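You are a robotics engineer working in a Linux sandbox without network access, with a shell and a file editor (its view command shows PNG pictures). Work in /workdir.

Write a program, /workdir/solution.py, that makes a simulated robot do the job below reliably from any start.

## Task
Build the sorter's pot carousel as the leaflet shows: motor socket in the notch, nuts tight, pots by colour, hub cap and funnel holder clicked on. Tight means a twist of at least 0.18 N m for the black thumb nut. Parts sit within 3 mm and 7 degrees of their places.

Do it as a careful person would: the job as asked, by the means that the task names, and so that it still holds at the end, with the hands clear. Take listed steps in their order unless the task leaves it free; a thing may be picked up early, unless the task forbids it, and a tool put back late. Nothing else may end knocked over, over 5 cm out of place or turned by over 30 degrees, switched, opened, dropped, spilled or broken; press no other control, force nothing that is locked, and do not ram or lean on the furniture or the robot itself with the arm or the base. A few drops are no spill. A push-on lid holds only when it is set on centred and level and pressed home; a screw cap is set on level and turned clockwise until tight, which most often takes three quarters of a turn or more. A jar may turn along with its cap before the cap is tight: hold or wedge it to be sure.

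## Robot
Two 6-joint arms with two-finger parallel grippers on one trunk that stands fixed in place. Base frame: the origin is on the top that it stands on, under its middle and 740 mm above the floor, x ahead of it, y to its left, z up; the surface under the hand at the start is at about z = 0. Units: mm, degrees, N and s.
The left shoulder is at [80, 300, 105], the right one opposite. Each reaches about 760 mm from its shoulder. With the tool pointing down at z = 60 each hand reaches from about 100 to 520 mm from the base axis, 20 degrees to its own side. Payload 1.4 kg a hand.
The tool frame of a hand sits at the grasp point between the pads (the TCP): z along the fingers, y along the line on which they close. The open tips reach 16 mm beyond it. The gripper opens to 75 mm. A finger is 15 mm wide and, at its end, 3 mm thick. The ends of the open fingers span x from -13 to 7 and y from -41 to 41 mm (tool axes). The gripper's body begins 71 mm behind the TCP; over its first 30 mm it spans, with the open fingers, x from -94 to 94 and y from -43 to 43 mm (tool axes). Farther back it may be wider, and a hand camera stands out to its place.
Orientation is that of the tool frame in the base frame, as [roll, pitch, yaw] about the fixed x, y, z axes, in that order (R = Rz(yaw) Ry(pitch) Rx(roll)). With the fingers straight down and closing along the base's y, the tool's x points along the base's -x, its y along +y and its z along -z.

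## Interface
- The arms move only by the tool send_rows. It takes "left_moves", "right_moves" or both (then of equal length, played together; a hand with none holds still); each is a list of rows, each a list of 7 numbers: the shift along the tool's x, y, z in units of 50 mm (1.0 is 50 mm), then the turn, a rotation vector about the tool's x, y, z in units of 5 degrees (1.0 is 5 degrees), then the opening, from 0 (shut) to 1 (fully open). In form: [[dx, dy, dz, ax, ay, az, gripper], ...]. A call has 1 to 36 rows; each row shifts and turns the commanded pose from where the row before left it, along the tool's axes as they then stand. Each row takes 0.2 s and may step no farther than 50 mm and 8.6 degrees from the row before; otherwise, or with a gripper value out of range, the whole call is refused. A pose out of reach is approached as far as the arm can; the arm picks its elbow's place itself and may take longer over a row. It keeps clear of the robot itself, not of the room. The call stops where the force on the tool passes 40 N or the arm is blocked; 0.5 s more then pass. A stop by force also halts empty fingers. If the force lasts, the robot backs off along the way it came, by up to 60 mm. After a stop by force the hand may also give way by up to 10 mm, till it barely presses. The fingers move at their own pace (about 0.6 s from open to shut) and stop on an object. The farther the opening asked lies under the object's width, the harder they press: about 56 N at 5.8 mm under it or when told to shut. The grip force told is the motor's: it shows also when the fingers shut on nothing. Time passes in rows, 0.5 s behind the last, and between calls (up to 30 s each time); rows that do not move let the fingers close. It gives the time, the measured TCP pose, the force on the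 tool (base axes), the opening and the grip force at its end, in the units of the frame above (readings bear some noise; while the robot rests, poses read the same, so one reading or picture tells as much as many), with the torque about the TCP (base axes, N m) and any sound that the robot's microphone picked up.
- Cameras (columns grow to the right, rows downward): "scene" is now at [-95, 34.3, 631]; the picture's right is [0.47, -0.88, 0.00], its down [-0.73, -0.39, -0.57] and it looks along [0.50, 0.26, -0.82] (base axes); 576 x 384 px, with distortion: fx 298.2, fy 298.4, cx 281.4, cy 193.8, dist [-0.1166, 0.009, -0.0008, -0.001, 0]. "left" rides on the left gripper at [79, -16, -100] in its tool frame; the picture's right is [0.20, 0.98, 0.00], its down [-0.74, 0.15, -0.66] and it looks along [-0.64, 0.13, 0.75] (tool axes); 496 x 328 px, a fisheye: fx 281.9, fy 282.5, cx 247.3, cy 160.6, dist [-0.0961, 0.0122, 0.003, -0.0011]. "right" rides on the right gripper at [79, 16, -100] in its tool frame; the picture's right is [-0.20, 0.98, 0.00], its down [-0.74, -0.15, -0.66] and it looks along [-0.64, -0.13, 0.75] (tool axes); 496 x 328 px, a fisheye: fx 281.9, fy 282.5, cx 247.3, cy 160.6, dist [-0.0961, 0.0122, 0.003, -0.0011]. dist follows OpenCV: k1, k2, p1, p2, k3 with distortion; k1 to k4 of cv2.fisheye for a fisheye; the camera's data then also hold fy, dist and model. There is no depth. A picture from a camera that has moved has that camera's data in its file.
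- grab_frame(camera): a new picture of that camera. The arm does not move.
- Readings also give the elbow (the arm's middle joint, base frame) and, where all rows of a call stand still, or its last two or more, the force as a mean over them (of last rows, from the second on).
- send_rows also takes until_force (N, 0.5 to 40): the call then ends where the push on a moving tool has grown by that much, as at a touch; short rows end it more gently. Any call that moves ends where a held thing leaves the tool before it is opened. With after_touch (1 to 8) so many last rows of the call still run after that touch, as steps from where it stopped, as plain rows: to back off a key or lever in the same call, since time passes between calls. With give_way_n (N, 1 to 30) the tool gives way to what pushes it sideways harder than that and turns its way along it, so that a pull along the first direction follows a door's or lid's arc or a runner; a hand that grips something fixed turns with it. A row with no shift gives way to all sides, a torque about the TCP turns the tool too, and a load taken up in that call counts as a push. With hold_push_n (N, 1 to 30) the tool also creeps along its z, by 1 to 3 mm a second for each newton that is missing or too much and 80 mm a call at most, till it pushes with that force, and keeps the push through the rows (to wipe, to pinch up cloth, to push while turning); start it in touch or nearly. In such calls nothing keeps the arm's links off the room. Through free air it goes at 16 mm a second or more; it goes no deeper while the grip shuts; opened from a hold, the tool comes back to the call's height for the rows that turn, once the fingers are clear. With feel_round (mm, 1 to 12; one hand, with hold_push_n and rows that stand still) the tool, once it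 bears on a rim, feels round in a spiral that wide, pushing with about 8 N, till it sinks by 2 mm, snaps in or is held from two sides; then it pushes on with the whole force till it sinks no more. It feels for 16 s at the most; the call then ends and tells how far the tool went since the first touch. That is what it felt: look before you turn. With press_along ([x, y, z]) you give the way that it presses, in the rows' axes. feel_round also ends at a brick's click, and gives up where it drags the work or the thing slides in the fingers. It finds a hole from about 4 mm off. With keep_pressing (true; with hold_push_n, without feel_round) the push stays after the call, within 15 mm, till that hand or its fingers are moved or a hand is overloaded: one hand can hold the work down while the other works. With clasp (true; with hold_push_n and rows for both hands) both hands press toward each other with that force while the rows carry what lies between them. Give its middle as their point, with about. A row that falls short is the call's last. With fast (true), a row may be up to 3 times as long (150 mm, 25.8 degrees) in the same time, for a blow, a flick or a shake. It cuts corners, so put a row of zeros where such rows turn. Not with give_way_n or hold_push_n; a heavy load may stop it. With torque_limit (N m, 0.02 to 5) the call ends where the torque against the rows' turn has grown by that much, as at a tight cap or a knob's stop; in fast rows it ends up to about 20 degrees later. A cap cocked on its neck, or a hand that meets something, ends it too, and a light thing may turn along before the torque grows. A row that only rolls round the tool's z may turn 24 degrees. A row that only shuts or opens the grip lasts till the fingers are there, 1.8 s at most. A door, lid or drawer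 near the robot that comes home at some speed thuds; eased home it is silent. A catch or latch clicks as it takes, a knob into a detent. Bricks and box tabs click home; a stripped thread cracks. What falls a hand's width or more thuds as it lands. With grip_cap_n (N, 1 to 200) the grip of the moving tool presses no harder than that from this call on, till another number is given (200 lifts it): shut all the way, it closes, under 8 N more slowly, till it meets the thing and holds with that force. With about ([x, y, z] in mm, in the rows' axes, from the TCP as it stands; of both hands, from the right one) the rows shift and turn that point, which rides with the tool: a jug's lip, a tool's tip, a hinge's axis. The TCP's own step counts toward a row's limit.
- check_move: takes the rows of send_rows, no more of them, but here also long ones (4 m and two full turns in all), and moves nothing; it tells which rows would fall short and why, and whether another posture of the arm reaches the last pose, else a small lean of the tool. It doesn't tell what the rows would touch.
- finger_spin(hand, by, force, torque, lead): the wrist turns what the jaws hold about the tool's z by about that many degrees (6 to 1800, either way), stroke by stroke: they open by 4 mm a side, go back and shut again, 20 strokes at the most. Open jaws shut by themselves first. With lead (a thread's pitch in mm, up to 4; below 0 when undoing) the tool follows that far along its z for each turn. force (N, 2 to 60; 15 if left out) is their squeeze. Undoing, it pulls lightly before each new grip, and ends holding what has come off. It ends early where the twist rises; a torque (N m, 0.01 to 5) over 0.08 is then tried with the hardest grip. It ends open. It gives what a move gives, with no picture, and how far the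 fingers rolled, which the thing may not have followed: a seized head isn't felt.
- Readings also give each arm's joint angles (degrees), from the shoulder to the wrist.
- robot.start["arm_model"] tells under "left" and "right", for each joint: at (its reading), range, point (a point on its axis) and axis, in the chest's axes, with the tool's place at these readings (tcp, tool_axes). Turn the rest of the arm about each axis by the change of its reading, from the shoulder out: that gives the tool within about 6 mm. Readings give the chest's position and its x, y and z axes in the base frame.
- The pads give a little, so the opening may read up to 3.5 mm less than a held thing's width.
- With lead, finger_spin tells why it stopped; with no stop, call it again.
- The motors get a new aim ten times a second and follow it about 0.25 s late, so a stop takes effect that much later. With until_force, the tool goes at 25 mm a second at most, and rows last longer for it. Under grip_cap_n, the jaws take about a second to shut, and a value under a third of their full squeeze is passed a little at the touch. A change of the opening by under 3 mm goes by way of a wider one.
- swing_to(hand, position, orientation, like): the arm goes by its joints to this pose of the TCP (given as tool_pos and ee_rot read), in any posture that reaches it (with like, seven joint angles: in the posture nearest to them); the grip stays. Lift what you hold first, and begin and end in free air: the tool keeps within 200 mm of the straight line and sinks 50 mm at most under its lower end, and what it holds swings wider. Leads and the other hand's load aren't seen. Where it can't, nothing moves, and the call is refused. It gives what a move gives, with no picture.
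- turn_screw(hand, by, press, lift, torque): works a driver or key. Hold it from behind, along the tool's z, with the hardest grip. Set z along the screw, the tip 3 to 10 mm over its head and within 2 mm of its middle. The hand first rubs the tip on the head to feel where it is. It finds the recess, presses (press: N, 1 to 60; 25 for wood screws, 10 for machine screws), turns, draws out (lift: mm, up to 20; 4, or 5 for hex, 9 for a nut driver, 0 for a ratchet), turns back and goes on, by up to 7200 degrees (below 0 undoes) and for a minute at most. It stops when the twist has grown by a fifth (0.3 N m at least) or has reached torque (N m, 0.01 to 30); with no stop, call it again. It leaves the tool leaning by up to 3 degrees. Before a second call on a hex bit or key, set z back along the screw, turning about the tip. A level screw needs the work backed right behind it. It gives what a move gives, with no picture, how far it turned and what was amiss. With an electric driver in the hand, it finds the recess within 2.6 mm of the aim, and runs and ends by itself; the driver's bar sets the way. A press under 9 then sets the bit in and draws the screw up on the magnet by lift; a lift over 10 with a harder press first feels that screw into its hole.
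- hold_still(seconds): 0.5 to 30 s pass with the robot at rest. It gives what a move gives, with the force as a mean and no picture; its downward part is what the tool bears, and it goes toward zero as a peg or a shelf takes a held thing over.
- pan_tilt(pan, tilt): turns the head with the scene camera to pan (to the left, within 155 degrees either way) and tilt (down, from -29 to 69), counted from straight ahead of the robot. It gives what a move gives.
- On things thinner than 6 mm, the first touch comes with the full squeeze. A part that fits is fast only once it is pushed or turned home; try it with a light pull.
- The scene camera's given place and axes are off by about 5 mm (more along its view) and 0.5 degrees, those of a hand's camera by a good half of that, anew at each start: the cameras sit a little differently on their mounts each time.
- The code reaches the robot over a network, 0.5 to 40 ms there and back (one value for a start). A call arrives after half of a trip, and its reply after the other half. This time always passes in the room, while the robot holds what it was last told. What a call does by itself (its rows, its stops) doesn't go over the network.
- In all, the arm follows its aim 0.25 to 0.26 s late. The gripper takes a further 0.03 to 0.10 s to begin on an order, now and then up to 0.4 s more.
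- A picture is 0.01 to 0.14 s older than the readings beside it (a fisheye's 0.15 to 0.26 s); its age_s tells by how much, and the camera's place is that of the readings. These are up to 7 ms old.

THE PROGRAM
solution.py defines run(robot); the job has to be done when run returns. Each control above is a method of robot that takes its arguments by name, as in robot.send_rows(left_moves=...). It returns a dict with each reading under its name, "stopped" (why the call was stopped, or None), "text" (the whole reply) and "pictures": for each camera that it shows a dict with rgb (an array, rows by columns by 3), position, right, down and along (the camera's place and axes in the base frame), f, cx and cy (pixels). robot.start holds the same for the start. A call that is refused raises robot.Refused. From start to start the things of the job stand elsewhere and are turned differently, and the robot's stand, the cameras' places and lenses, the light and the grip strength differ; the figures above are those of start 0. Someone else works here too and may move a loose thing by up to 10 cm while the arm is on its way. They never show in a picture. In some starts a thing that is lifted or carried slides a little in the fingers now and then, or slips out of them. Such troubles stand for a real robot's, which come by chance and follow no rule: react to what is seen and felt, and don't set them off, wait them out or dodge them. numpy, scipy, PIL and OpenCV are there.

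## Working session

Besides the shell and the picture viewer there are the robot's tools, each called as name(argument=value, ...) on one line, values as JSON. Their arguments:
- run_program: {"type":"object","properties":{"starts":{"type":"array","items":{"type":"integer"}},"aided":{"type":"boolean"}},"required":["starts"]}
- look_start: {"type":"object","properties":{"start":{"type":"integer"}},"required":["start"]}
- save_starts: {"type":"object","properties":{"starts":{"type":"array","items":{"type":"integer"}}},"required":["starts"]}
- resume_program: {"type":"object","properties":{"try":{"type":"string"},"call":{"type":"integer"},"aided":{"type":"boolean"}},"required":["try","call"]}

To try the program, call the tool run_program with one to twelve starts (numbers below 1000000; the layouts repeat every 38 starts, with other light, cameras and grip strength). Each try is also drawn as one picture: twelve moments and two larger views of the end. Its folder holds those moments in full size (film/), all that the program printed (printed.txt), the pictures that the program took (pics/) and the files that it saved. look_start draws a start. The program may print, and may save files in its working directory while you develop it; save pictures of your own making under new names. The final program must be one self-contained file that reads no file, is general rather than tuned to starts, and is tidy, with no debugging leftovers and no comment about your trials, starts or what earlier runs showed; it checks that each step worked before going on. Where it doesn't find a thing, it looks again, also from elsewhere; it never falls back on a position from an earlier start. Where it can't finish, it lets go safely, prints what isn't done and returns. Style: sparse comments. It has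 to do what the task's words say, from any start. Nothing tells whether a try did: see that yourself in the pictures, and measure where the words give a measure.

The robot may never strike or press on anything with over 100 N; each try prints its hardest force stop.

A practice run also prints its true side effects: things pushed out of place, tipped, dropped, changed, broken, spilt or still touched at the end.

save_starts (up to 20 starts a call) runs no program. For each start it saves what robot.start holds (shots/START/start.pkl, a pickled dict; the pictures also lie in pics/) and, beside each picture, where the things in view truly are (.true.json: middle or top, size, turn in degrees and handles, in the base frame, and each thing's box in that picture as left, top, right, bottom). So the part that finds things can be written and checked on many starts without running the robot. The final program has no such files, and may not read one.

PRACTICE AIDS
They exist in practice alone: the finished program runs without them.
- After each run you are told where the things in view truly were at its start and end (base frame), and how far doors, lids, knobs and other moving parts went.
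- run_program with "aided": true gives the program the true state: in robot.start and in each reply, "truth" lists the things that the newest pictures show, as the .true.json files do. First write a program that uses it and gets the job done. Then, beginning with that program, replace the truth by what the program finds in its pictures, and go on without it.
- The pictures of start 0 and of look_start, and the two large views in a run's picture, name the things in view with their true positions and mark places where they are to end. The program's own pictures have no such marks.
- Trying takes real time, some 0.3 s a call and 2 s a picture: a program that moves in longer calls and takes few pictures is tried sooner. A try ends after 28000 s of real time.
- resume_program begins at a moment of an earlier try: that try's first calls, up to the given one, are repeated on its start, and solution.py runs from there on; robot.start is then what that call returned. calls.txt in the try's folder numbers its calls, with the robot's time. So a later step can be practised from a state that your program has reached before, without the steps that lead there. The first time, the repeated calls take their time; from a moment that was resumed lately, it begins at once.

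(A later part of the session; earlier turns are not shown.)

```bash
cd /workdir; cat prog/50_plan.py; cat prog/20_shapes.py
```

```text
# ---------------------------------------------------------------- clearance and paths

def finger_balls():
    rows = np.array([(-72, 3, -85, 3, 27), (-38, 7, -54.5, 2.7, 18), (-11, 7, -30, 1, 7), (4, 7, -16, 0, 4.3), (16, 7, -7, 0, 3)])
    balls = []
    for z in (14.5, 10, 4, -3, -11, -20, -30, -42, -55, -67):
        front, back, inner, outer = (np.interp(z, rows[:, 0], rows[:, k]) for k in range(1, 5))
        r = (outer - inner) / 2
        balls += [(x, inner + r, z, r) for x in np.linspace(back + r, front - r, 3 if z > 12 else 4 if z > 0 else 5)]
    return np.array(balls + [(-80, 13, -62, 11)])


def solid_balls(solids):
    balls = []
    for *centre, hx, hy, hz, corner in solids:
        r = min(hx, hy, hz, 8)
        axes = [np.linspace(r - h, h - r, 1 + int(np.ceil(2 * (h - r) / 13))) for h in (hx, hy, hz)]
        P = np.stack(np.meshgrid(*axes), -1).reshape(-1, 3)
        if corner:
            P[:, :2] *= np.minimum(1, (hx - r) / (norm(P[:, :2], axis=1, keepdims=True) + 1e-9))
        balls.append(np.c_[P + centre, np.full(len(P), r)])
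    return np.vstack(balls)


FINGER_BALLS = finger_balls()
LINK_BALLS = {4: [(0, 0, 0, 46), (-35, 0, 0, 42), (30, 0, 0, 38)], 3: [(0, 0, 0, 48)],
              2: [(0, 0, 0, 52), (-45, 0, 45, 48), (-60, 0, 110, 38), (-60, 0, 175, 38)],
              1: [(0, 0, z, 42) for z in (70, 130, 195)]}
UPPER_ARM = [0, 0, 132, 32, 40, 150, 20]
TYPICAL = np.array([0, 20, 95, 55, 90, 0.0])
PARKED = np.array([-40, -25, 85, 80, 90, 0.0])


def fixed_solids(hand, berth):
    """The mast, the arms' feet and the wall; the robot gives its own parts a wide berth."""
    y = 300 * SIDE[hand]
    return [drum(54 + berth, 0, 800, -20, 0), drum(68 + berth, 0, 50, -20, 0), box(700, 800, -2000, 2000, 0, 900),
            drum(47 + berth / 2, 0, 150, 60, y), box(22, 98, y - 102, y + 102, 0, 8 + berth / 2),
            drum(62 + berth, 0, 150, 60, -y), box(12 - berth, 108 + berth, -y - 112 - berth, -y + 112 + berth, 0, 18 + berth)]


def hand_balls(hand, opening):
    s, finger = SIDE[hand], FINGER_BALLS + (0, opening / 2, 0, 0)
    body = [(x, y, -83, 14) for x in (-80, -56, -32, -9) for y in (-31, 0, 31)]
    body += [(-44, 0, -122, 40), (-80, 0, -105, 20), (80, -16 * s, -108, 20), (45, -12 * s, -118, 9), (15, -8 * s, -122, 9)]
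    return np.vstack([finger, finger * (1, -1, 1, 1), body])


def arm_balls(frames):
    balls = [(apply(frames[k], np.array(b, float)[:, :3]), np.array(b)[:, 3]) for k, b in LINK_BALLS.items()]
    return np.concatenate([b[0] for b in balls], -2), np.concatenate([b[1] for b in balls])


def box_distance(Q, solids):
    """Signed distance of points, given from the solids' middles in their axes."""
    corner = solids[..., 6]
    x, y, z = (np.abs(Q[..., k]) - solids[..., 3 + k] for k in range(3))
    x, y = x + corner, y + corner
    flat = np.sqrt(np.maximum(x, 0) ** 2 + np.maximum(y, 0) ** 2) + np.minimum(np.maximum(x, y), 0) - corner
    return np.sqrt(np.maximum(flat, 0) ** 2 + np.maximum(z, 0) ** 2) + np.minimum(np.maximum(flat, z), 0)


class Room:
    """What one arm has to keep clear of, as things stand now or once the other arm is parked."""

    def __init__(self, world, hand, without=(), parked=False):
        self.world, self.hand, self.root = world, hand, world.root(hand)
        self.offset = world.true_joints(hand, TYPICAL) - TYPICAL
        things = [(np.eye(4), np.array(fixed_solids(hand, world.berth), float))]
        self.fixed = len(things[0][1])
        things += [(world.pose(p), p.kind.solids) for p in world.known() if p not in without and p.parent != hand]
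        self.solids = np.vstack([s for _, s in things]).astype(np.float32)
        self.back = np.array([inv(T @ shift(*s[:3])) for T, solids in things for s in solids], np.float32)
        other = OTHER[hand]
        frames = world.root(other) @ np.array(chain(other, PARKED if parked and other in world.hands else world.true_joints(other)))
        P, r = arm_balls(frames)
        grip = np.array([(-10, 0, -10, 45), (-35, 0, -70, 75), (70, 0, -108, 38)], float)
        self.other = np.vstack([np.c_[P, r], np.c_[apply(frames[6], grip[:, :3]), grip[:, 3]]])

    def joints(self, T):
        return ik(self.hand, inv(self.root) @ T) - self.offset

    def tool(self, q):
        return self.root @ fk(self.hand, q + self.offset)

    def distance(self, P, among=slice(None), within=60):
        """Distance of points P[group, point] to the nearest solid, where that lies within so many mm."""
        P, back, solids = P.astype(np.float32), self.back[among], self.solids[among]
        middle = P.mean(1)
        near = box_distance(np.einsum('mij,nj->nmi', back[:, :3, :3], middle) + back[:, :3, 3], solids)
        i, m = np.nonzero(near < norm(P - middle[:, None], axis=2).max(1)[:, None] + within)
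        out = np.full(P.shape[:2], 200, np.float32)
        if len(i):
            d = box_distance(apply(back[m], P[i]), solids[m, None])
            starts = np.flatnonzero(np.diff(i, prepend=-1))
            out[i[starts]] = np.minimum.reduceat(d, starts)
        return out

    def clearance(self, q, opening, load=None, floor=0.0):
        """The least gaps, at these joint angles, of the finger tips and of all else; load is balls in the tool's axes."""
        frames = [self.root @ T for T in chain(self.hand, np.atleast_2d(q) + self.offset)]
        balls = hand_balls(self.hand, opening)
        tips = balls[:, 2] > 0
        if load is not None:
            balls, tips = np.vstack([balls, load]), np.r_[tips, np.ones(len(load), bool)]
        P = apply(frames[6], balls[:, :3])
        own = box_distance(apply(inv(frames[1]), P) - UPPER_ARM[:3], np.array(UPPER_ARM)) - 8
        gap = np.minimum(np.minimum(self.distance(P), P[..., 2] - floor), own) - balls[:, 3]
        A, r = arm_balls(frames)
        arm = np.minimum(self.distance(A, slice(self.fixed, None), 80), A[..., 2]) - r
        arm[:, :-3] = np.minimum(arm[:, :-3], self.distance(A[:, :-3], slice(self.fixed), 80) - r[:-3])
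        A, r = np.concatenate([A, P[:, ::3]], 1), np.r_[r, balls[::3, 3] + 10]
        other = (norm(A[:, :, None] - self.other[:, :3], axis=3) - self.other[:, 3]).min(2) - r - 15 - self.world.berth
        return gap[:, tips].min(1), np.min([gap[:, ~tips].min(1), arm.min(1), other.min(1)], 0)

    def path(self, start, goal, opening, load, margin):
        """Joint waypoints that keep a margin, which shrinks near the two ends to what these have."""
        ends = np.array([start, goal])
        tips, gaps = self.tool(ends)[:, :3, 3], np.min(self.clearance(ends, opening, load), 0) - 1.5
        rng = np.random.default_rng(0)

        def free(a, b):
            q = a + (b - a) * np.linspace(0, 1, 2 + int(np.abs((b - a) * (1, 1, 1, 0.6, 0.5, 0.4)).max() / 1.5))[:, None]
            if outreach(q).min() < min(70, outreach(ends).min() - 3) or q[:, 2].min() < min(36, ends[:, 2].min()) - 1:
                return False
            for part in (q[2::5], q):
                if len(part):
                    away = norm(self.tool(part)[:, None, :3, 3] - tips, axis=2)
                    need = np.minimum((gaps + margin / 100 * np.maximum(away - 330 / margin, 0)).min(1), margin)
                    floor = np.clip(0.4 * away.min(1, keepdims=True) - 20, 0, 2 * margin)
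                    if np.any(np.min(self.clearance(part, opening, load, floor), 0) < need):
                        return False
            return True

        def lifted(q):
            if rng.random() < 0.5:
                back = shift(0, 0, rng.uniform(20, 110)) @ self.tool(q) @ shift(0, 0, -rng.uniform(0, 50))
                if slack(self.joints(back)) > 2:
                    return self.joints(back)
            step = rng.uniform((-8, -35, -30, -25, -12, -20), (8, 3, 15, 25, 12, 20)) * rng.uniform(0.2, 1.5)
            return np.clip(q + step, LOW + 3, HIGH - 3)

        if gaps[1] < -4:
            return None
        if free(start, goal):
            return [goal]
        trees = [[[start]], [[goal]]]
        for k in range(500):
            mine, theirs = trees[k % 2], trees[1 - k % 2]
            branch = mine[rng.integers(len(mine)) if k > 40 and k % 5 else 0]
            q = lifted(branch[-1])
            if k > 60 and k % 3 == 0:
                q = q + (theirs[0][0] - q) * rng.uniform(0, 1, 6) * (1, 0, 0, 0, 1, 1)
            if free(branch[-1], q):
                mine.append(branch + [q])
                for twig in sorted(theirs, key=lambda t: norm(t[-1] - q))[:3]:
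                    if free(q, twig[-1]):
                        way = (mine[-1] + twig[::-1])[::-1 if k % 2 else 1]
                        for i in range(len(way) - 2, 0, -1):
                            if free(way[i - 1], way[i + 1]):
                                del way[i]
                        return way[1:]
        return None


def strain(q, least=2.5):
    """A cost for postures near a joint's limit, a stretched elbow or a wrist over the shoulder."""
    ease = np.minimum(q - LOW, HIGH - q)
    cost = (np.maximum(9 - ease, 0) ** 2).sum(-1) / 20 + np.maximum(48 - q[..., 2], 0) ** 2 / 90
    cost = cost + (np.maximum(np.abs(q[..., 4] - 90) - 20, 0) / 25) ** 2 + (q[..., 5] / 200) ** 2 + (q[..., 0] / 200) ** 2
    cost = cost + (np.maximum(100 - outreach(q), 0) / 30) ** 2
    return np.where((slack(q) > least) & (np.abs(q[..., 4] - 90) < 72) & (outreach(q) > 50) & (q[..., 2] > 28 + least), cost, np.inf)


def squeeze(tips, rest):
    """A cost for narrow gaps at the finger tips and elsewhere."""
    cost = np.maximum(4 - tips, 0) ** 2 / 12 + np.maximum(14 - rest, 0) ** 2 / 40
    return np.where((tips > 0.2) & (rest > 1.5), cost, np.inf)


# ---------------------------------------------------------------- grasps and their sequence

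SEATS = {'motor': shift(0, 0, 21), 'plate': shift(0, 0, 61), 'first nut': shift(50, 0, 67), 'second nut': shift(-50, 0, 67),
         'turntable': shift(0, 0, 87), 'cap': shift(0, 0, 109),
         **{f'{c} pot': rz(a) @ shift(59, 0, 91) for c, a in COLOURS.items()},
         'holder': shift(112, 0, 171), 'funnel': shift(59, 0, 145.4)}
GATES = {'motor': [13.4], 'plate': [57, 26, 12.4], 'nut': [6.5], 'turntable': [20], 'cap': [9], 'pot': [8.7],
         'holder': [15.3], 'funnel': [32]}
SPREAD, LIFT = 16, 22


class Grasps:
    """All grasps of a part; those that its symmetry makes alike share a family."""

    def __init__(self, part, grips=None):
        grips, period = grips or part.kind.grips, 360 // (part.kind.turns or 24)
        rows = [(grip, azimuth, lean) for grip in grips for azimuth in grip.azimuths for lean in grip.leans]
        self.grip, self.lean = [row[0] for row in rows], np.array([row[2] for row in rows], float)
        self.pose = np.array([grip.pose(azimuth, lean) for grip, azimuth, lean in rows])
        self.cost = np.minimum(np.abs(self.lean) / 24, 2) ** 2 + np.array([grip.cost for grip in self.grip])
        keys = [(grips.index(grip), azimuth % period, lean) for grip, azimuth, lean in rows]
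        self.family = np.unique(keys, axis=0, return_inverse=True)[1].ravel()
        self.opening = np.array([min(grip.width + SPREAD, 75) for grip in self.grip])

    def costs(self, room, T, rise, check=True):
        """The cost of each grasp with the part at T, and at rise mm over it."""
        tool = T[..., None, :, :] @ self.pose
        q = [room.joints(P) for P in (tool, shift(0, 0, rise) @ tool, tool @ shift(0, 0, -22))]
        cost = strain(q[0]) + 0.3 * strain(q[1]) + 0.1 * strain(q[2]) + self.cost
        cost = np.where(tool[..., 2, 2] < -0.2, cost, np.inf)
        for k in range(3 if check else 0):
            for opening in np.unique(self.opening):
                ok = np.isfinite(cost) & (self.opening == opening)
                if ok.any():
                    cost[ok] += squeeze(*room.clearance(q[k][ok], opening)) * (1 if k == 0 else 0.3)
        return cost

    def hidden(self, room, T):
        """Whether something stands between the camera and the part at T, as the hand closes in on it."""
        eyes = (T @ self.pose @ shift(0, 0, -10) @ camera_mount(room.hand))[:, None, :3, 3]
        points = apply(T, np.array([grip.point for grip in self.grip]))[:, None]
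        return room.distance(points + (eyes - points) * np.linspace(0.2, 0.9, 14)[:, None], within=5).min(1) < 3

    def pinching(self, room, T):
        """How nearly the finger tips would catch something else, a tray's rim for one, as they close on the part at T."""
        tips, gaps = FINGER_BALLS[FINGER_BALLS[:, 2] > 0], []
        for side in (1, -1):
            for closed in np.linspace(0, SPREAD, 4):
                P = (tips[:, :3] + np.outer((self.opening - closed) / 2, (0, 1, 0))[:, None]) * (1, side, 1)
                gaps.append((room.distance(apply(T @ self.pose, P), within=10) - tips[:, 3]).min(1))
        return ramp(np.min(gaps, 0), 2.5, -1)

    def best(self, cost):
        """The least cost in each family."""
        order = np.argsort(self.family, kind='stable')
        return np.minimum.reduceat(cost[..., order], np.flatnonzero(np.diff(self.family[order], prepend=-1)), -1)


def staging(world, room, part):
    """Poses to put a part down in on its way, the poses that it then rests in, and what each costs."""
    kind, ys = part.kind, [world.pose(p)[1, 3] for p in world.known() if 'tray' in p.name or p.name == 'base']
    walls = (room.solids[:, 5] != 2) | (room.solids[:, 3] < 100)
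    grid = np.mgrid[110:471:10, min(ys) - 120:max(ys) + 120:10].reshape(2, -1).T
    gap = room.distance(np.c_[grid, np.full(len(grid), 8.0)][:, None], walls, 150)[:, 0]
    spots, poses = [], []
    for k in np.argsort(np.abs(grid[:, 1]) / 15 - np.minimum(gap, kind.shape.radius + 25)):
        if gap[k] > kind.shape.points[:, 1].max() + 8 and len(spots) < 22 and all(norm(grid[k] - s) > 50 for s in spots):
            spots.append(grid[k])
    for p in spots:
        for yaw in range(0, 360 // (kind.turns or 24), 15):
            T = resting(kind.shape, shift(*p, 0) @ rz(yaw) @ shift(*-kind.shape.middle), floor_at(world, p)[0])
            poses.append((T, T, 3.0 if part.name == 'funnel' else 0.0))
        if part.name == 'funnel' and tilt(world.pose(part)) > 30:
            for yaw in range(0, 360, 20):
                lying, tipped = (resting(kind.shape, shift(*p, 0) @ rz(yaw) @ ry(a) @ shift(0, 0, -23), floor_at(world, p)[0])
                                 for a in (73.3, 100))
                poses += [(lying, lying, 1.0), (tipped, lying, 4.0)]
    if not poses:
        raise Trouble(f'there is no room to put the {part.name} down')
    put, get, extra = (np.array(column) for column in zip(*poses))
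    balls = solid_balls(kind.solids)
    gap = (room.distance(apply(put, balls[:, :3]), walls) - balls[:, 3]).min(1)
    return put, get, np.where(gap > 5, extra + np.maximum(20 - gap, 0) / 8, np.inf)


def next_leg(world, part, goal, barred, toll):
    """The hand, the grasp and the pose to bring the part to next: the goal, or a stop that is worth the toll."""
    grasps, now, rise = Grasps(part), world.pose(part), GATES[sort_of(part)][0] + 6
    rooms = [Room(world, hand, [part], parked=True) for hand in world.hands]
    pick = np.array([grasps.costs(room, now, LIFT) + 4 * grasps.hidden(room, now) for room in rooms])
    pick += 25 * grasps.pinching(rooms[0], now) ** 2
    for hand, tool in barred:
        alike = norm((now @ grasps.pose - tool)[:, :3, :3], axis=(1, 2)) < 0.4
        pick[world.hands.index(hand), alike] += 3
    first = grasps.best(pick)
    last = grasps.best(np.array([grasps.costs(room, goal, rise) for room in rooms]))
    total, stop = first + last, None
    if total.min() > toll:
        put, get, extra = staging(world, rooms[0], part)
        down, up = (np.stack([grasps.best(grasps.costs(room, T, 20, False)) for room in rooms], 1) for T in (put, get))
        checked = set()
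        while True:
            one = (up + last).min((1, 2)) + extra + toll
            onward = (down + one[:, None, None]).min(0)
            two = (up + onward).min((1, 2)) + extra + toll
            ways = first + down + np.minimum(one, two)[:, None, None]
            k = int(np.argmin(ways.min((1, 2))))
            if ways[k].min() >= total.min():
                break
            todo = {k}
            if two[k] < one[k]:
                family = np.unravel_index(np.argmin(up[k] + onward), onward.shape)
                todo.add(int(np.argmin(down[:, family[0], family[1]] + one)))
            if todo <= checked:
                total, stop = ways[k], put[k]
                break
            for k in todo - checked:
                down[k], up[k] = ([grasps.best(grasps.costs(room, T[k], 20)) for room in rooms] for T in (put, get))
            checked |= todo
    if not np.isfinite(total.min()):
        raise Trouble(f'no grasp brings the {part.name} to its place')
    h, family = np.unravel_index(np.argmin(total), total.shape)
    k = int(np.argmin(np.where(grasps.family == family, pick[h], np.inf)))
    return world.hands[h], grasps.grip[k], grasps.pose[k], stop


# ---------------------------------------------------------------- shapes: skins to see, solids to keep clear of

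PAINTS = ['none', 'teal', 'orange', 'red', 'yellow', 'green', 'blue', 'brass', 'black', 'dark', 'plain']


def ring(r, z, x=0.0, y=0.0, n=32):
    a, r = np.arange(n) * 2 * np.pi / n, r * (1 + 3.3 / n ** 2)
    return np.c_[x + r * np.cos(a), y + r * np.sin(a), np.full(n, float(z))]


def square(hx, hy, z, x=0.0, y=0.0, n=4):
    a = (np.arange(n) + (0.5 if n == 4 else 0)) * 2 * np.pi / n
    m = np.maximum(np.abs(np.cos(a)), np.abs(np.sin(a)))
    return np.c_[x + hx * np.cos(a) / m, y + hy * np.sin(a) / m, np.full(n, float(z))]


def rounded(hx, hy, r, z, n=3):
    a = np.radians(np.linspace(0, 90, n))
    corner = np.c_[hx - r + r * np.cos(a), hy - r + r * np.sin(a), np.full(n, float(z))]
    return np.vstack([corner, corner[::-1] * (-1, 1, 1), corner * (-1, -1, 1), corner[::-1] * (1, -1, 1)])


def skin(loops, paint):
    """Quads between loops that run from the bottom's middle, up the outside, to the top's middle."""
    L = np.array(loops, float)
    M = np.roll(L, -1, 1)
    quads = np.stack([L[:-1], M[:-1], M[1:], L[1:]], 2)
    paint = [paint] * len(quads) if isinstance(paint, str) else paint
    return quads, np.repeat([[PAINTS.index(p)] for p in paint], L.shape[1], 1)


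def lathe(profile, paint, x=0.0, y=0.0, n=32):
    return skin([ring(r, z, x, y, n) for r, z in profile], paint)


def tube(inner, outer, z0, z1, paint, x=0.0, y=0.0, n=32):
    return lathe([(inner, z0), (outer, z0), (outer, z1), (inner, z1), (inner, z0)], paint, x, y, n)


def rod(r, z0, z1, paint, x=0.0, y=0.0, n=24):
    return lathe([(0, z0), (r, z0), (r, z1), (0, z1)], paint, x, y, n)


def block(x0, x1, y0, y1, z0, z1, paint):
    x, y, hx, hy = (x0 + x1) / 2, (y0 + y1) / 2, (x1 - x0) / 2, (y1 - y0) / 2
    return skin([square(k * hx, k * hy, z, x, y) for k, z in ((0, z0), (1, z0), (1, z1), (0, z1))], paint)


def box(x0, x1, y0, y1, z0, z1, corner=0.0):
    return [(x0 + x1) / 2, (y0 + y1) / 2, (z0 + z1) / 2, (x1 - x0) / 2, (y1 - y0) / 2, (z1 - z0) / 2, corner]


def drum(r, z0, z1, x=0.0, y=0.0):
    return box(x - r, x + r, y - r, y + r, z0, z1, r)


class Shape:
    def __init__(self, skins):
        faces, paints, ends, sides, n = [], [], [], [], 0
        for quads, paint in skins:
            k = n + np.arange(paint.size).reshape(paint.shape)
            n += paint.size
            faces.append(quads.reshape(-1, 4, 3))
            paints.append(paint.ravel())
            ends += [quads[:, :, :2].reshape(-1, 2, 3), quads[:, :, 1:3].reshape(-1, 2, 3)]
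            sides += [np.c_[k.ravel(), np.roll(k, 1, 0).ravel()], np.c_[k.ravel(), np.roll(k, -1, 1).ravel()]]
        self.skins, self.faces, self.paint = skins, np.vstack(faces), np.concatenate(paints)
        self.ends, self.sides = np.vstack(ends), np.vstack(sides)
        self.normal = unit(np.cross(self.faces[:, 2] - self.faces[:, 0], self.faces[:, 3] - self.faces[:, 1]))
        self.level = (self.faces.mean(1) * self.normal).sum(1)
        a, b = self.sides.T
        self.sharp = ((self.normal[a] * self.normal[b]).sum(1) < 0.8) | (self.paint[a] != self.paint[b])
        self.points = np.unique(self.faces.reshape(-1, 3).round(2), axis=0)
        self.middle = (self.points.min(0) + self.points.max(0)) / 2
        self.radius = norm(self.points - self.middle, axis=1).max()

    def facing(self, eye):
        return self.normal @ eye > self.level

    def cast(self, eye, rays):
        """Distance and face of the first hit along unit rays from the eye."""
        dist, face = np.full(len(rays), np.inf), np.zeros(len(rays), int)
        c = self.middle - eye
        near = np.flatnonzero(c @ c - np.maximum(rays @ c, 0) ** 2 < self.radius ** 2 if norm(c) > self.radius
                              else np.ones(len(rays)))
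        if len(near):
            front = np.flatnonzero(self.facing(eye))
            V, d = self.faces[front] - eye, rays[near].astype(np.float32)
            W = np.cross(V, np.roll(V, -1, 1)).astype(np.float32)
            i, j = np.nonzero((d @ W[:, 0].T <= 0) & (d @ W[:, 1].T <= 0) & (d @ W[:, 2].T <= 0) & (d @ W[:, 3].T <= 0))
            N = self.normal[front[j]]
            t = (self.level[front[j]] - N @ eye) / np.minimum((rays[near[i]] * N).sum(1), -1e-9)
            order = np.argsort(-t)
            dist[near[i[order]]], face[near[i[order]]] = t[order], front[j[order]]
        return dist, face


def joined(shapes):
    return Shape([(apply(T, quads), paint) for shape, T in shapes for quads, paint in shape.skins])


def finger_shape(side):
    rows = [(-72, 3, -85, 3, 27, 27), (-38.1, 6.75, -54.5, 2.75, 18, 16), (-11.15, 6.65, -29.7, 0.98, 6.95, 6),
            (3.67, 6.73, -16.2, 0.11, 4.3, 3), (15.9, 5.95, -4.74, 0.09, 2.79, 1.5)]
    L = np.array([[(f, i, z), (f, o, z), (b, ob, z), (b, i, z)] for z, f, b, i, o, ob in rows])
    L = np.array([[L[0].mean(0)] * 4, *L, [L[-1].mean(0)] * 4]) * (1, side, 1)
    return Shape([skin(L[:, ::side], 'dark')])


FINGERS = {side: finger_shape(side) for side in (-1, 1)}
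PALM = Shape([block(-90, 4, -66, 66, -105, -61, 'dark')])
BRACKET = Shape([block(0, 100, -36, 36, -130, -88, 'dark'), block(-85, 0, -42, 42, -165, -105, 'dark')])
LIMBS = [Shape([skin([rounded(k * hx, k * hy, k * 14, z, 2) + (x, 0, 0)
                      for k, (z, x, hx, hy) in zip([0, *[1] * len(rows), 0], [rows[0], *rows, rows[-1]])], 'dark')]) for rows in (
    [(-15, 0, 34, 34), (30, 15, 38, 38), (68, 20, 25, 38)], [(0, 0, 30, 34), (110, 0, 25, 26), (250, 0, 30, 34)],
    [(-36, 0, 22, 38), (0, -15, 48, 42), (50, -45, 46, 40), (110, -60, 28, 32), (270, -60, 30, 32)],
    [(-34, 0, 34, 40), (100, 0, 34, 40)], [(-34, 0, 58, 36), (45, 0, 58, 36)])]
FOOT = Shape([block(-39, 39, -103, 103, 0, 5, 'dark'), rod(36, 5, 50, 'dark', n=12)])
MAST = Shape([rod(62, 0, 40, 'dark', -20, n=12)])


class Grip:
    """The fingers close across the part's y turned by an azimuth, so far ahead of a point and so deep past it."""

    def __init__(self, point, width, depth, azimuths=range(0, 360, 15), leans=range(-24, 49, 6), ahead=0, cost=0.0):
        self.point, self.width, self.depth, self.ahead = np.array(point, float), width, depth, ahead
        self.azimuths, self.leans, self.cost = list(azimuths), list(leans), cost + (ahead / 25) ** 2

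    def pose(self, azimuth, lean):
        return shift(*self.point) @ rz(azimuth) @ shift(self.ahead) @ ry(180.0 - lean) @ shift(-0.5, 0, self.depth - 16)


class Kind:
    """What a part looks like and how it is held; turns is the number of yaws that look alike, 0 if round."""

    def __init__(self, skins, solids, paint=None, grips=(), turns=1, mass=0.02, rough=False):
        self.shape, self.solids, self.paint = Shape(skins), np.array(solids, float), paint
        self.grips, self.turns, self.mass, self.rough = grips, turns, mass, rough


def base_kind():
    skins = [block(-40, 90, -25, 25, 0, 5, 'plain'), block(-85, 135, -70, 70, 5, 20.8, 'plain'),
             block(-32, 32, -63, -49, 20.8, 21, 'plain'),
             block(-25.4, 25.4, 22, 25.4, 20.8, 34.2, 'teal'), block(95.6, 128.4, -19.5, 19.5, 20.8, 25, 'teal'),
             block(103.1, 120.9, -8.9, 8.9, 25, 171, 'plain'), block(106.1, 117.9, -5.9, 5.9, 171, 186.3, 'plain')]
    solids = [box(-85, 135, -70, 70, 0, 21), box(-26, 26, -26, 26, 21, 35), box(95, 129, -20, 20, 21, 25),
              box(103, 121, -9, 9, 21, 171), box(106, 118, -6, 6, 171, 187)]
    for s in (-1, 1):
        skins += [block(*sorted((22 * s, 25.4 * s)), -25.4, 22, 20.8, 34.2, 'teal'),
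                  block(*sorted((10.2 * s, 22 * s)), -25.4, -22, 20.8, 34.2, 'teal'),
                  lathe([(0, 20.8), (6, 20.8), (6, 61), (2.8, 61), (2.8, 73.4), (0, 73.4)], 'plain', 50 * s, n=16)]
        solids += [drum(6, 21, 61, 50 * s), drum(3, 61, 74, 50 * s)]
    return Kind(skins, solids, 'teal')


def motor_kind():
    body = [rounded(21, 21, 3.2, z, 2) * (k, k, 1) for k, z in ((0, 0), (1, 0), (1, 9.1), (1, 30.6), (1, 40), (0, 40))]
    skins = [skin(body, ['plain', 'plain', 'dark', 'plain', 'plain']), rod(10.25, 40.1, 65.9, 'brass'),
             block(-6.9, 6.9, -6.9, 6.9, 65.9, 85.9, 'brass'), rod(3.5, 85.9, 97, 'plain', n=16),
             block(-7.8, 7.8, -27.9, -21, 0, 8.7, 'plain'), block(-14.2, 14.2, -21.2, -21, 11.9, 27.9, 'plain')]
    solids = [box(-21, 21, -21, 21, 0, 40), box(-8, 8, -28, -21, 0, 9), drum(10, 40, 86), drum(3.5, 86, 97)]
    return Kind(skins, solids, 'brass', [Grip((0, 0, 56), 20.5, 9)], mass=0.3)


def plate_kind():
    skins = [skin([ring(r, 0, x, n=24), square(half, 20.9, 0, x, n=24), square(half, 20.9, 6, x, n=24),
                   ring(r, 6, x, n=24), ring(r, 0, x, n=24)], 'teal')
             for x, half, r in ((0, 38, 11.9), (-50, 12, 3.7), (50, 12, 3.7))]
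    grips = [Grip((0, 0, 3), 42, depth, (0, 180), ahead=x, cost=cost)
             for depth, cost in ((5.5, 0), (1.8, 0.5), (0.2, 2)) for x in (0, -14, 14, -28, 28)]
    return Kind(skins, [box(-62, 62, -21, 21, 0, 6)], 'teal', grips, 2, 0.035)


def turntable_kind():
    hole = [square(7.1, 7.1, z, n=64) for z in (0, 22)]
    outside = [ring(r, z, n=64) for r, z in ((88.1, 0), (88.1, 4), (17, 4), (17, 22))]
    seats = [(59, 0), (0, 59), (-59, 0), (0, -59)]
    skins = [skin([hole[0], *outside, hole[1], hole[0]], 'plain')] + [tube(21.6, 24.3, 4, 11.2, 'plain', *p) for p in seats]
    solids = [drum(88, 0, 4), drum(17, 4, 22)] + [drum(24.5, 4, 11, *p) for p in seats]
    return Kind(skins, solids, None, [Grip((0, 0, 15), 34, 7)], 4, 0.12)


def holder_kind():
    socket = skin([square(k, k, z) for k, z in ((6.2, 0), (11, 0), (11, 20), (6.2, 20), (6.2, 0))], 'teal')
    skins = [tube(21.8, 26.8, 0, 6.4, 'teal', -53), block(-29, -11, -8, 8, 0, 6.4, 'teal'), socket]
    solids = [drum(27, 0, 6.5, -53), box(-29, -11, -8, 8, 0, 6.5), box(-11, 11, -11, 11, 0, 20)]
    grips = [Grip((0, 0, 11.5), 22, 7, (0, 180)), Grip((0, 0, 14.5), 22, 5, (90, 270)),
             Grip((-53, 0, 3.2), 53.6, -0.5, [a + b for a in (0, 180) for b in range(-45, 46, 15)], cost=7)]
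    return Kind(skins, solids, 'teal', grips)


def funnel_kind():
    profile = [(7, 0), (9, 0), (9, 5.8), (21, 22), (21, 31.8), (24, 31.8), (24, 46), (22, 46), (19.2, 22), (7, 5.8), (7, 0)]
    solids = [drum(10, 0, 8), drum(16, 8, 16), drum(21, 16, 32), drum(24, 32, 46)]
    grips = [Grip((0, 0, 39.5), 48, 5.5, leans=[*range(-108, -24, 12), *range(-24, 48, 6), *range(48, 120, 12)]),
             Grip((0, 0, 38), 48, 3, leans=[*range(-156, -119, 12), *range(120, 157, 12)])]
    return Kind([lathe(profile, 'orange')], solids, 'orange', grips, 0)


def pot_kind(colour):
    return Kind([lathe([(0, 0), (19.7, 0), (22.8, 36), (20.6, 36), (0, 16)], colour)], [drum(20.5, 0, 12), drum(22.5, 12, 36)],
                colour, [Grip((0, 0, 29), 45, 9)], 0)


def nut_kind():
    profile = [(3.4, 0), (6.9, 0), (6.9, 4), (12.7, 4), (12.7, 14), (3.4, 14), (3.4, 0)]
    grips = [Grip((0, 0, 9.5), 25.5, 4.5, leans=range(-18, 19, 6)),
             Grip((0, 0, 9.5), 25.5, 4.5, leans=(-24, 24, 30, 36, 42), cost=2.5), Grip((0, 0, 11), 25.5, 2.5, cost=5)]
    return Kind([lathe(profile, 'black', n=24)], [drum(7, 0, 4), drum(13, 4, 14)], 'black', grips, 0)


def cap_kind():
    profile = [(0, 0), (8.2, 0), (8.2, 3.3), (11.8, 3.3), (11.8, 16), (0, 16)]
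    grips = [Grip((0, 0, 10), 23.6, 5.5), Grip((0, 0, 12), 23.6, 3, cost=1.5)]
    return Kind([lathe(profile, 'orange')], [drum(8.5, 0, 4), drum(12, 4, 16)], 'orange', grips, 0)


def tray_kind(turns, skins=(), solids=()):
    loops = [rounded(140 - k, 145 - k, 12 - k, z) for k, z in ((0, 0), (0, 10), (2.5, 10), (2.5, 4))]
    walls = [box(-140, 140, *sorted((141 * s, 145 * s)), 0, 10) for s in (-1, 1)]
    walls += [box(*sorted((136 * s, 140 * s)), -145, 145, 0, 10) for s in (-1, 1)]
    return Kind([skin([loops[0] * (0, 0, 1), *loops, loops[-1] * (0, 0, 1)], 'plain'), *skins],
                [box(-140, 140, -145, 145, 0, 4), *walls, *solids], turns=turns, rough=True)


COLOURS = {'blue': 270, 'green': 180, 'yellow': 90, 'red': 0}
KINDS = {
    'base': base_kind(), 'motor': motor_kind(), 'plate': plate_kind(), 'turntable': turntable_kind(),
    'holder': holder_kind(), 'funnel': funnel_kind(), 'first nut': nut_kind(), 'second nut': nut_kind(),
    'cap': cap_kind(),
    **{f'{colour} pot': pot_kind(colour) for colour in COLOURS},
    'grey tray': tray_kind(2),
    'white tray': tray_kind(1, [tube(21, 24, 4, 40, 'plain', 88, -88)],
                            [drum(25, 4, 40, 88, -88), box(-38, 22, -4, 4, 4, 12), box(-38, 22, 66, 74, 4, 12)]),
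    'basket': Kind([skin([rounded(170 * k, 130 * k, 25 * k, z) for k, z in ((0, 0), (0.93, 0), (1, 80), (0, 80))], 'plain')],
                   [box(-170, 170, -130, 130, 0, 80, 20), box(-140, 140, -100, 100, 80, 125, 40)], turns=2, rough=True),
    'leaflet': Kind([block(0, 2, -210, 210, 0, 297, 'plain')], [box(0, 40, -210, 210, 0, 297)], rough=True),
}
```

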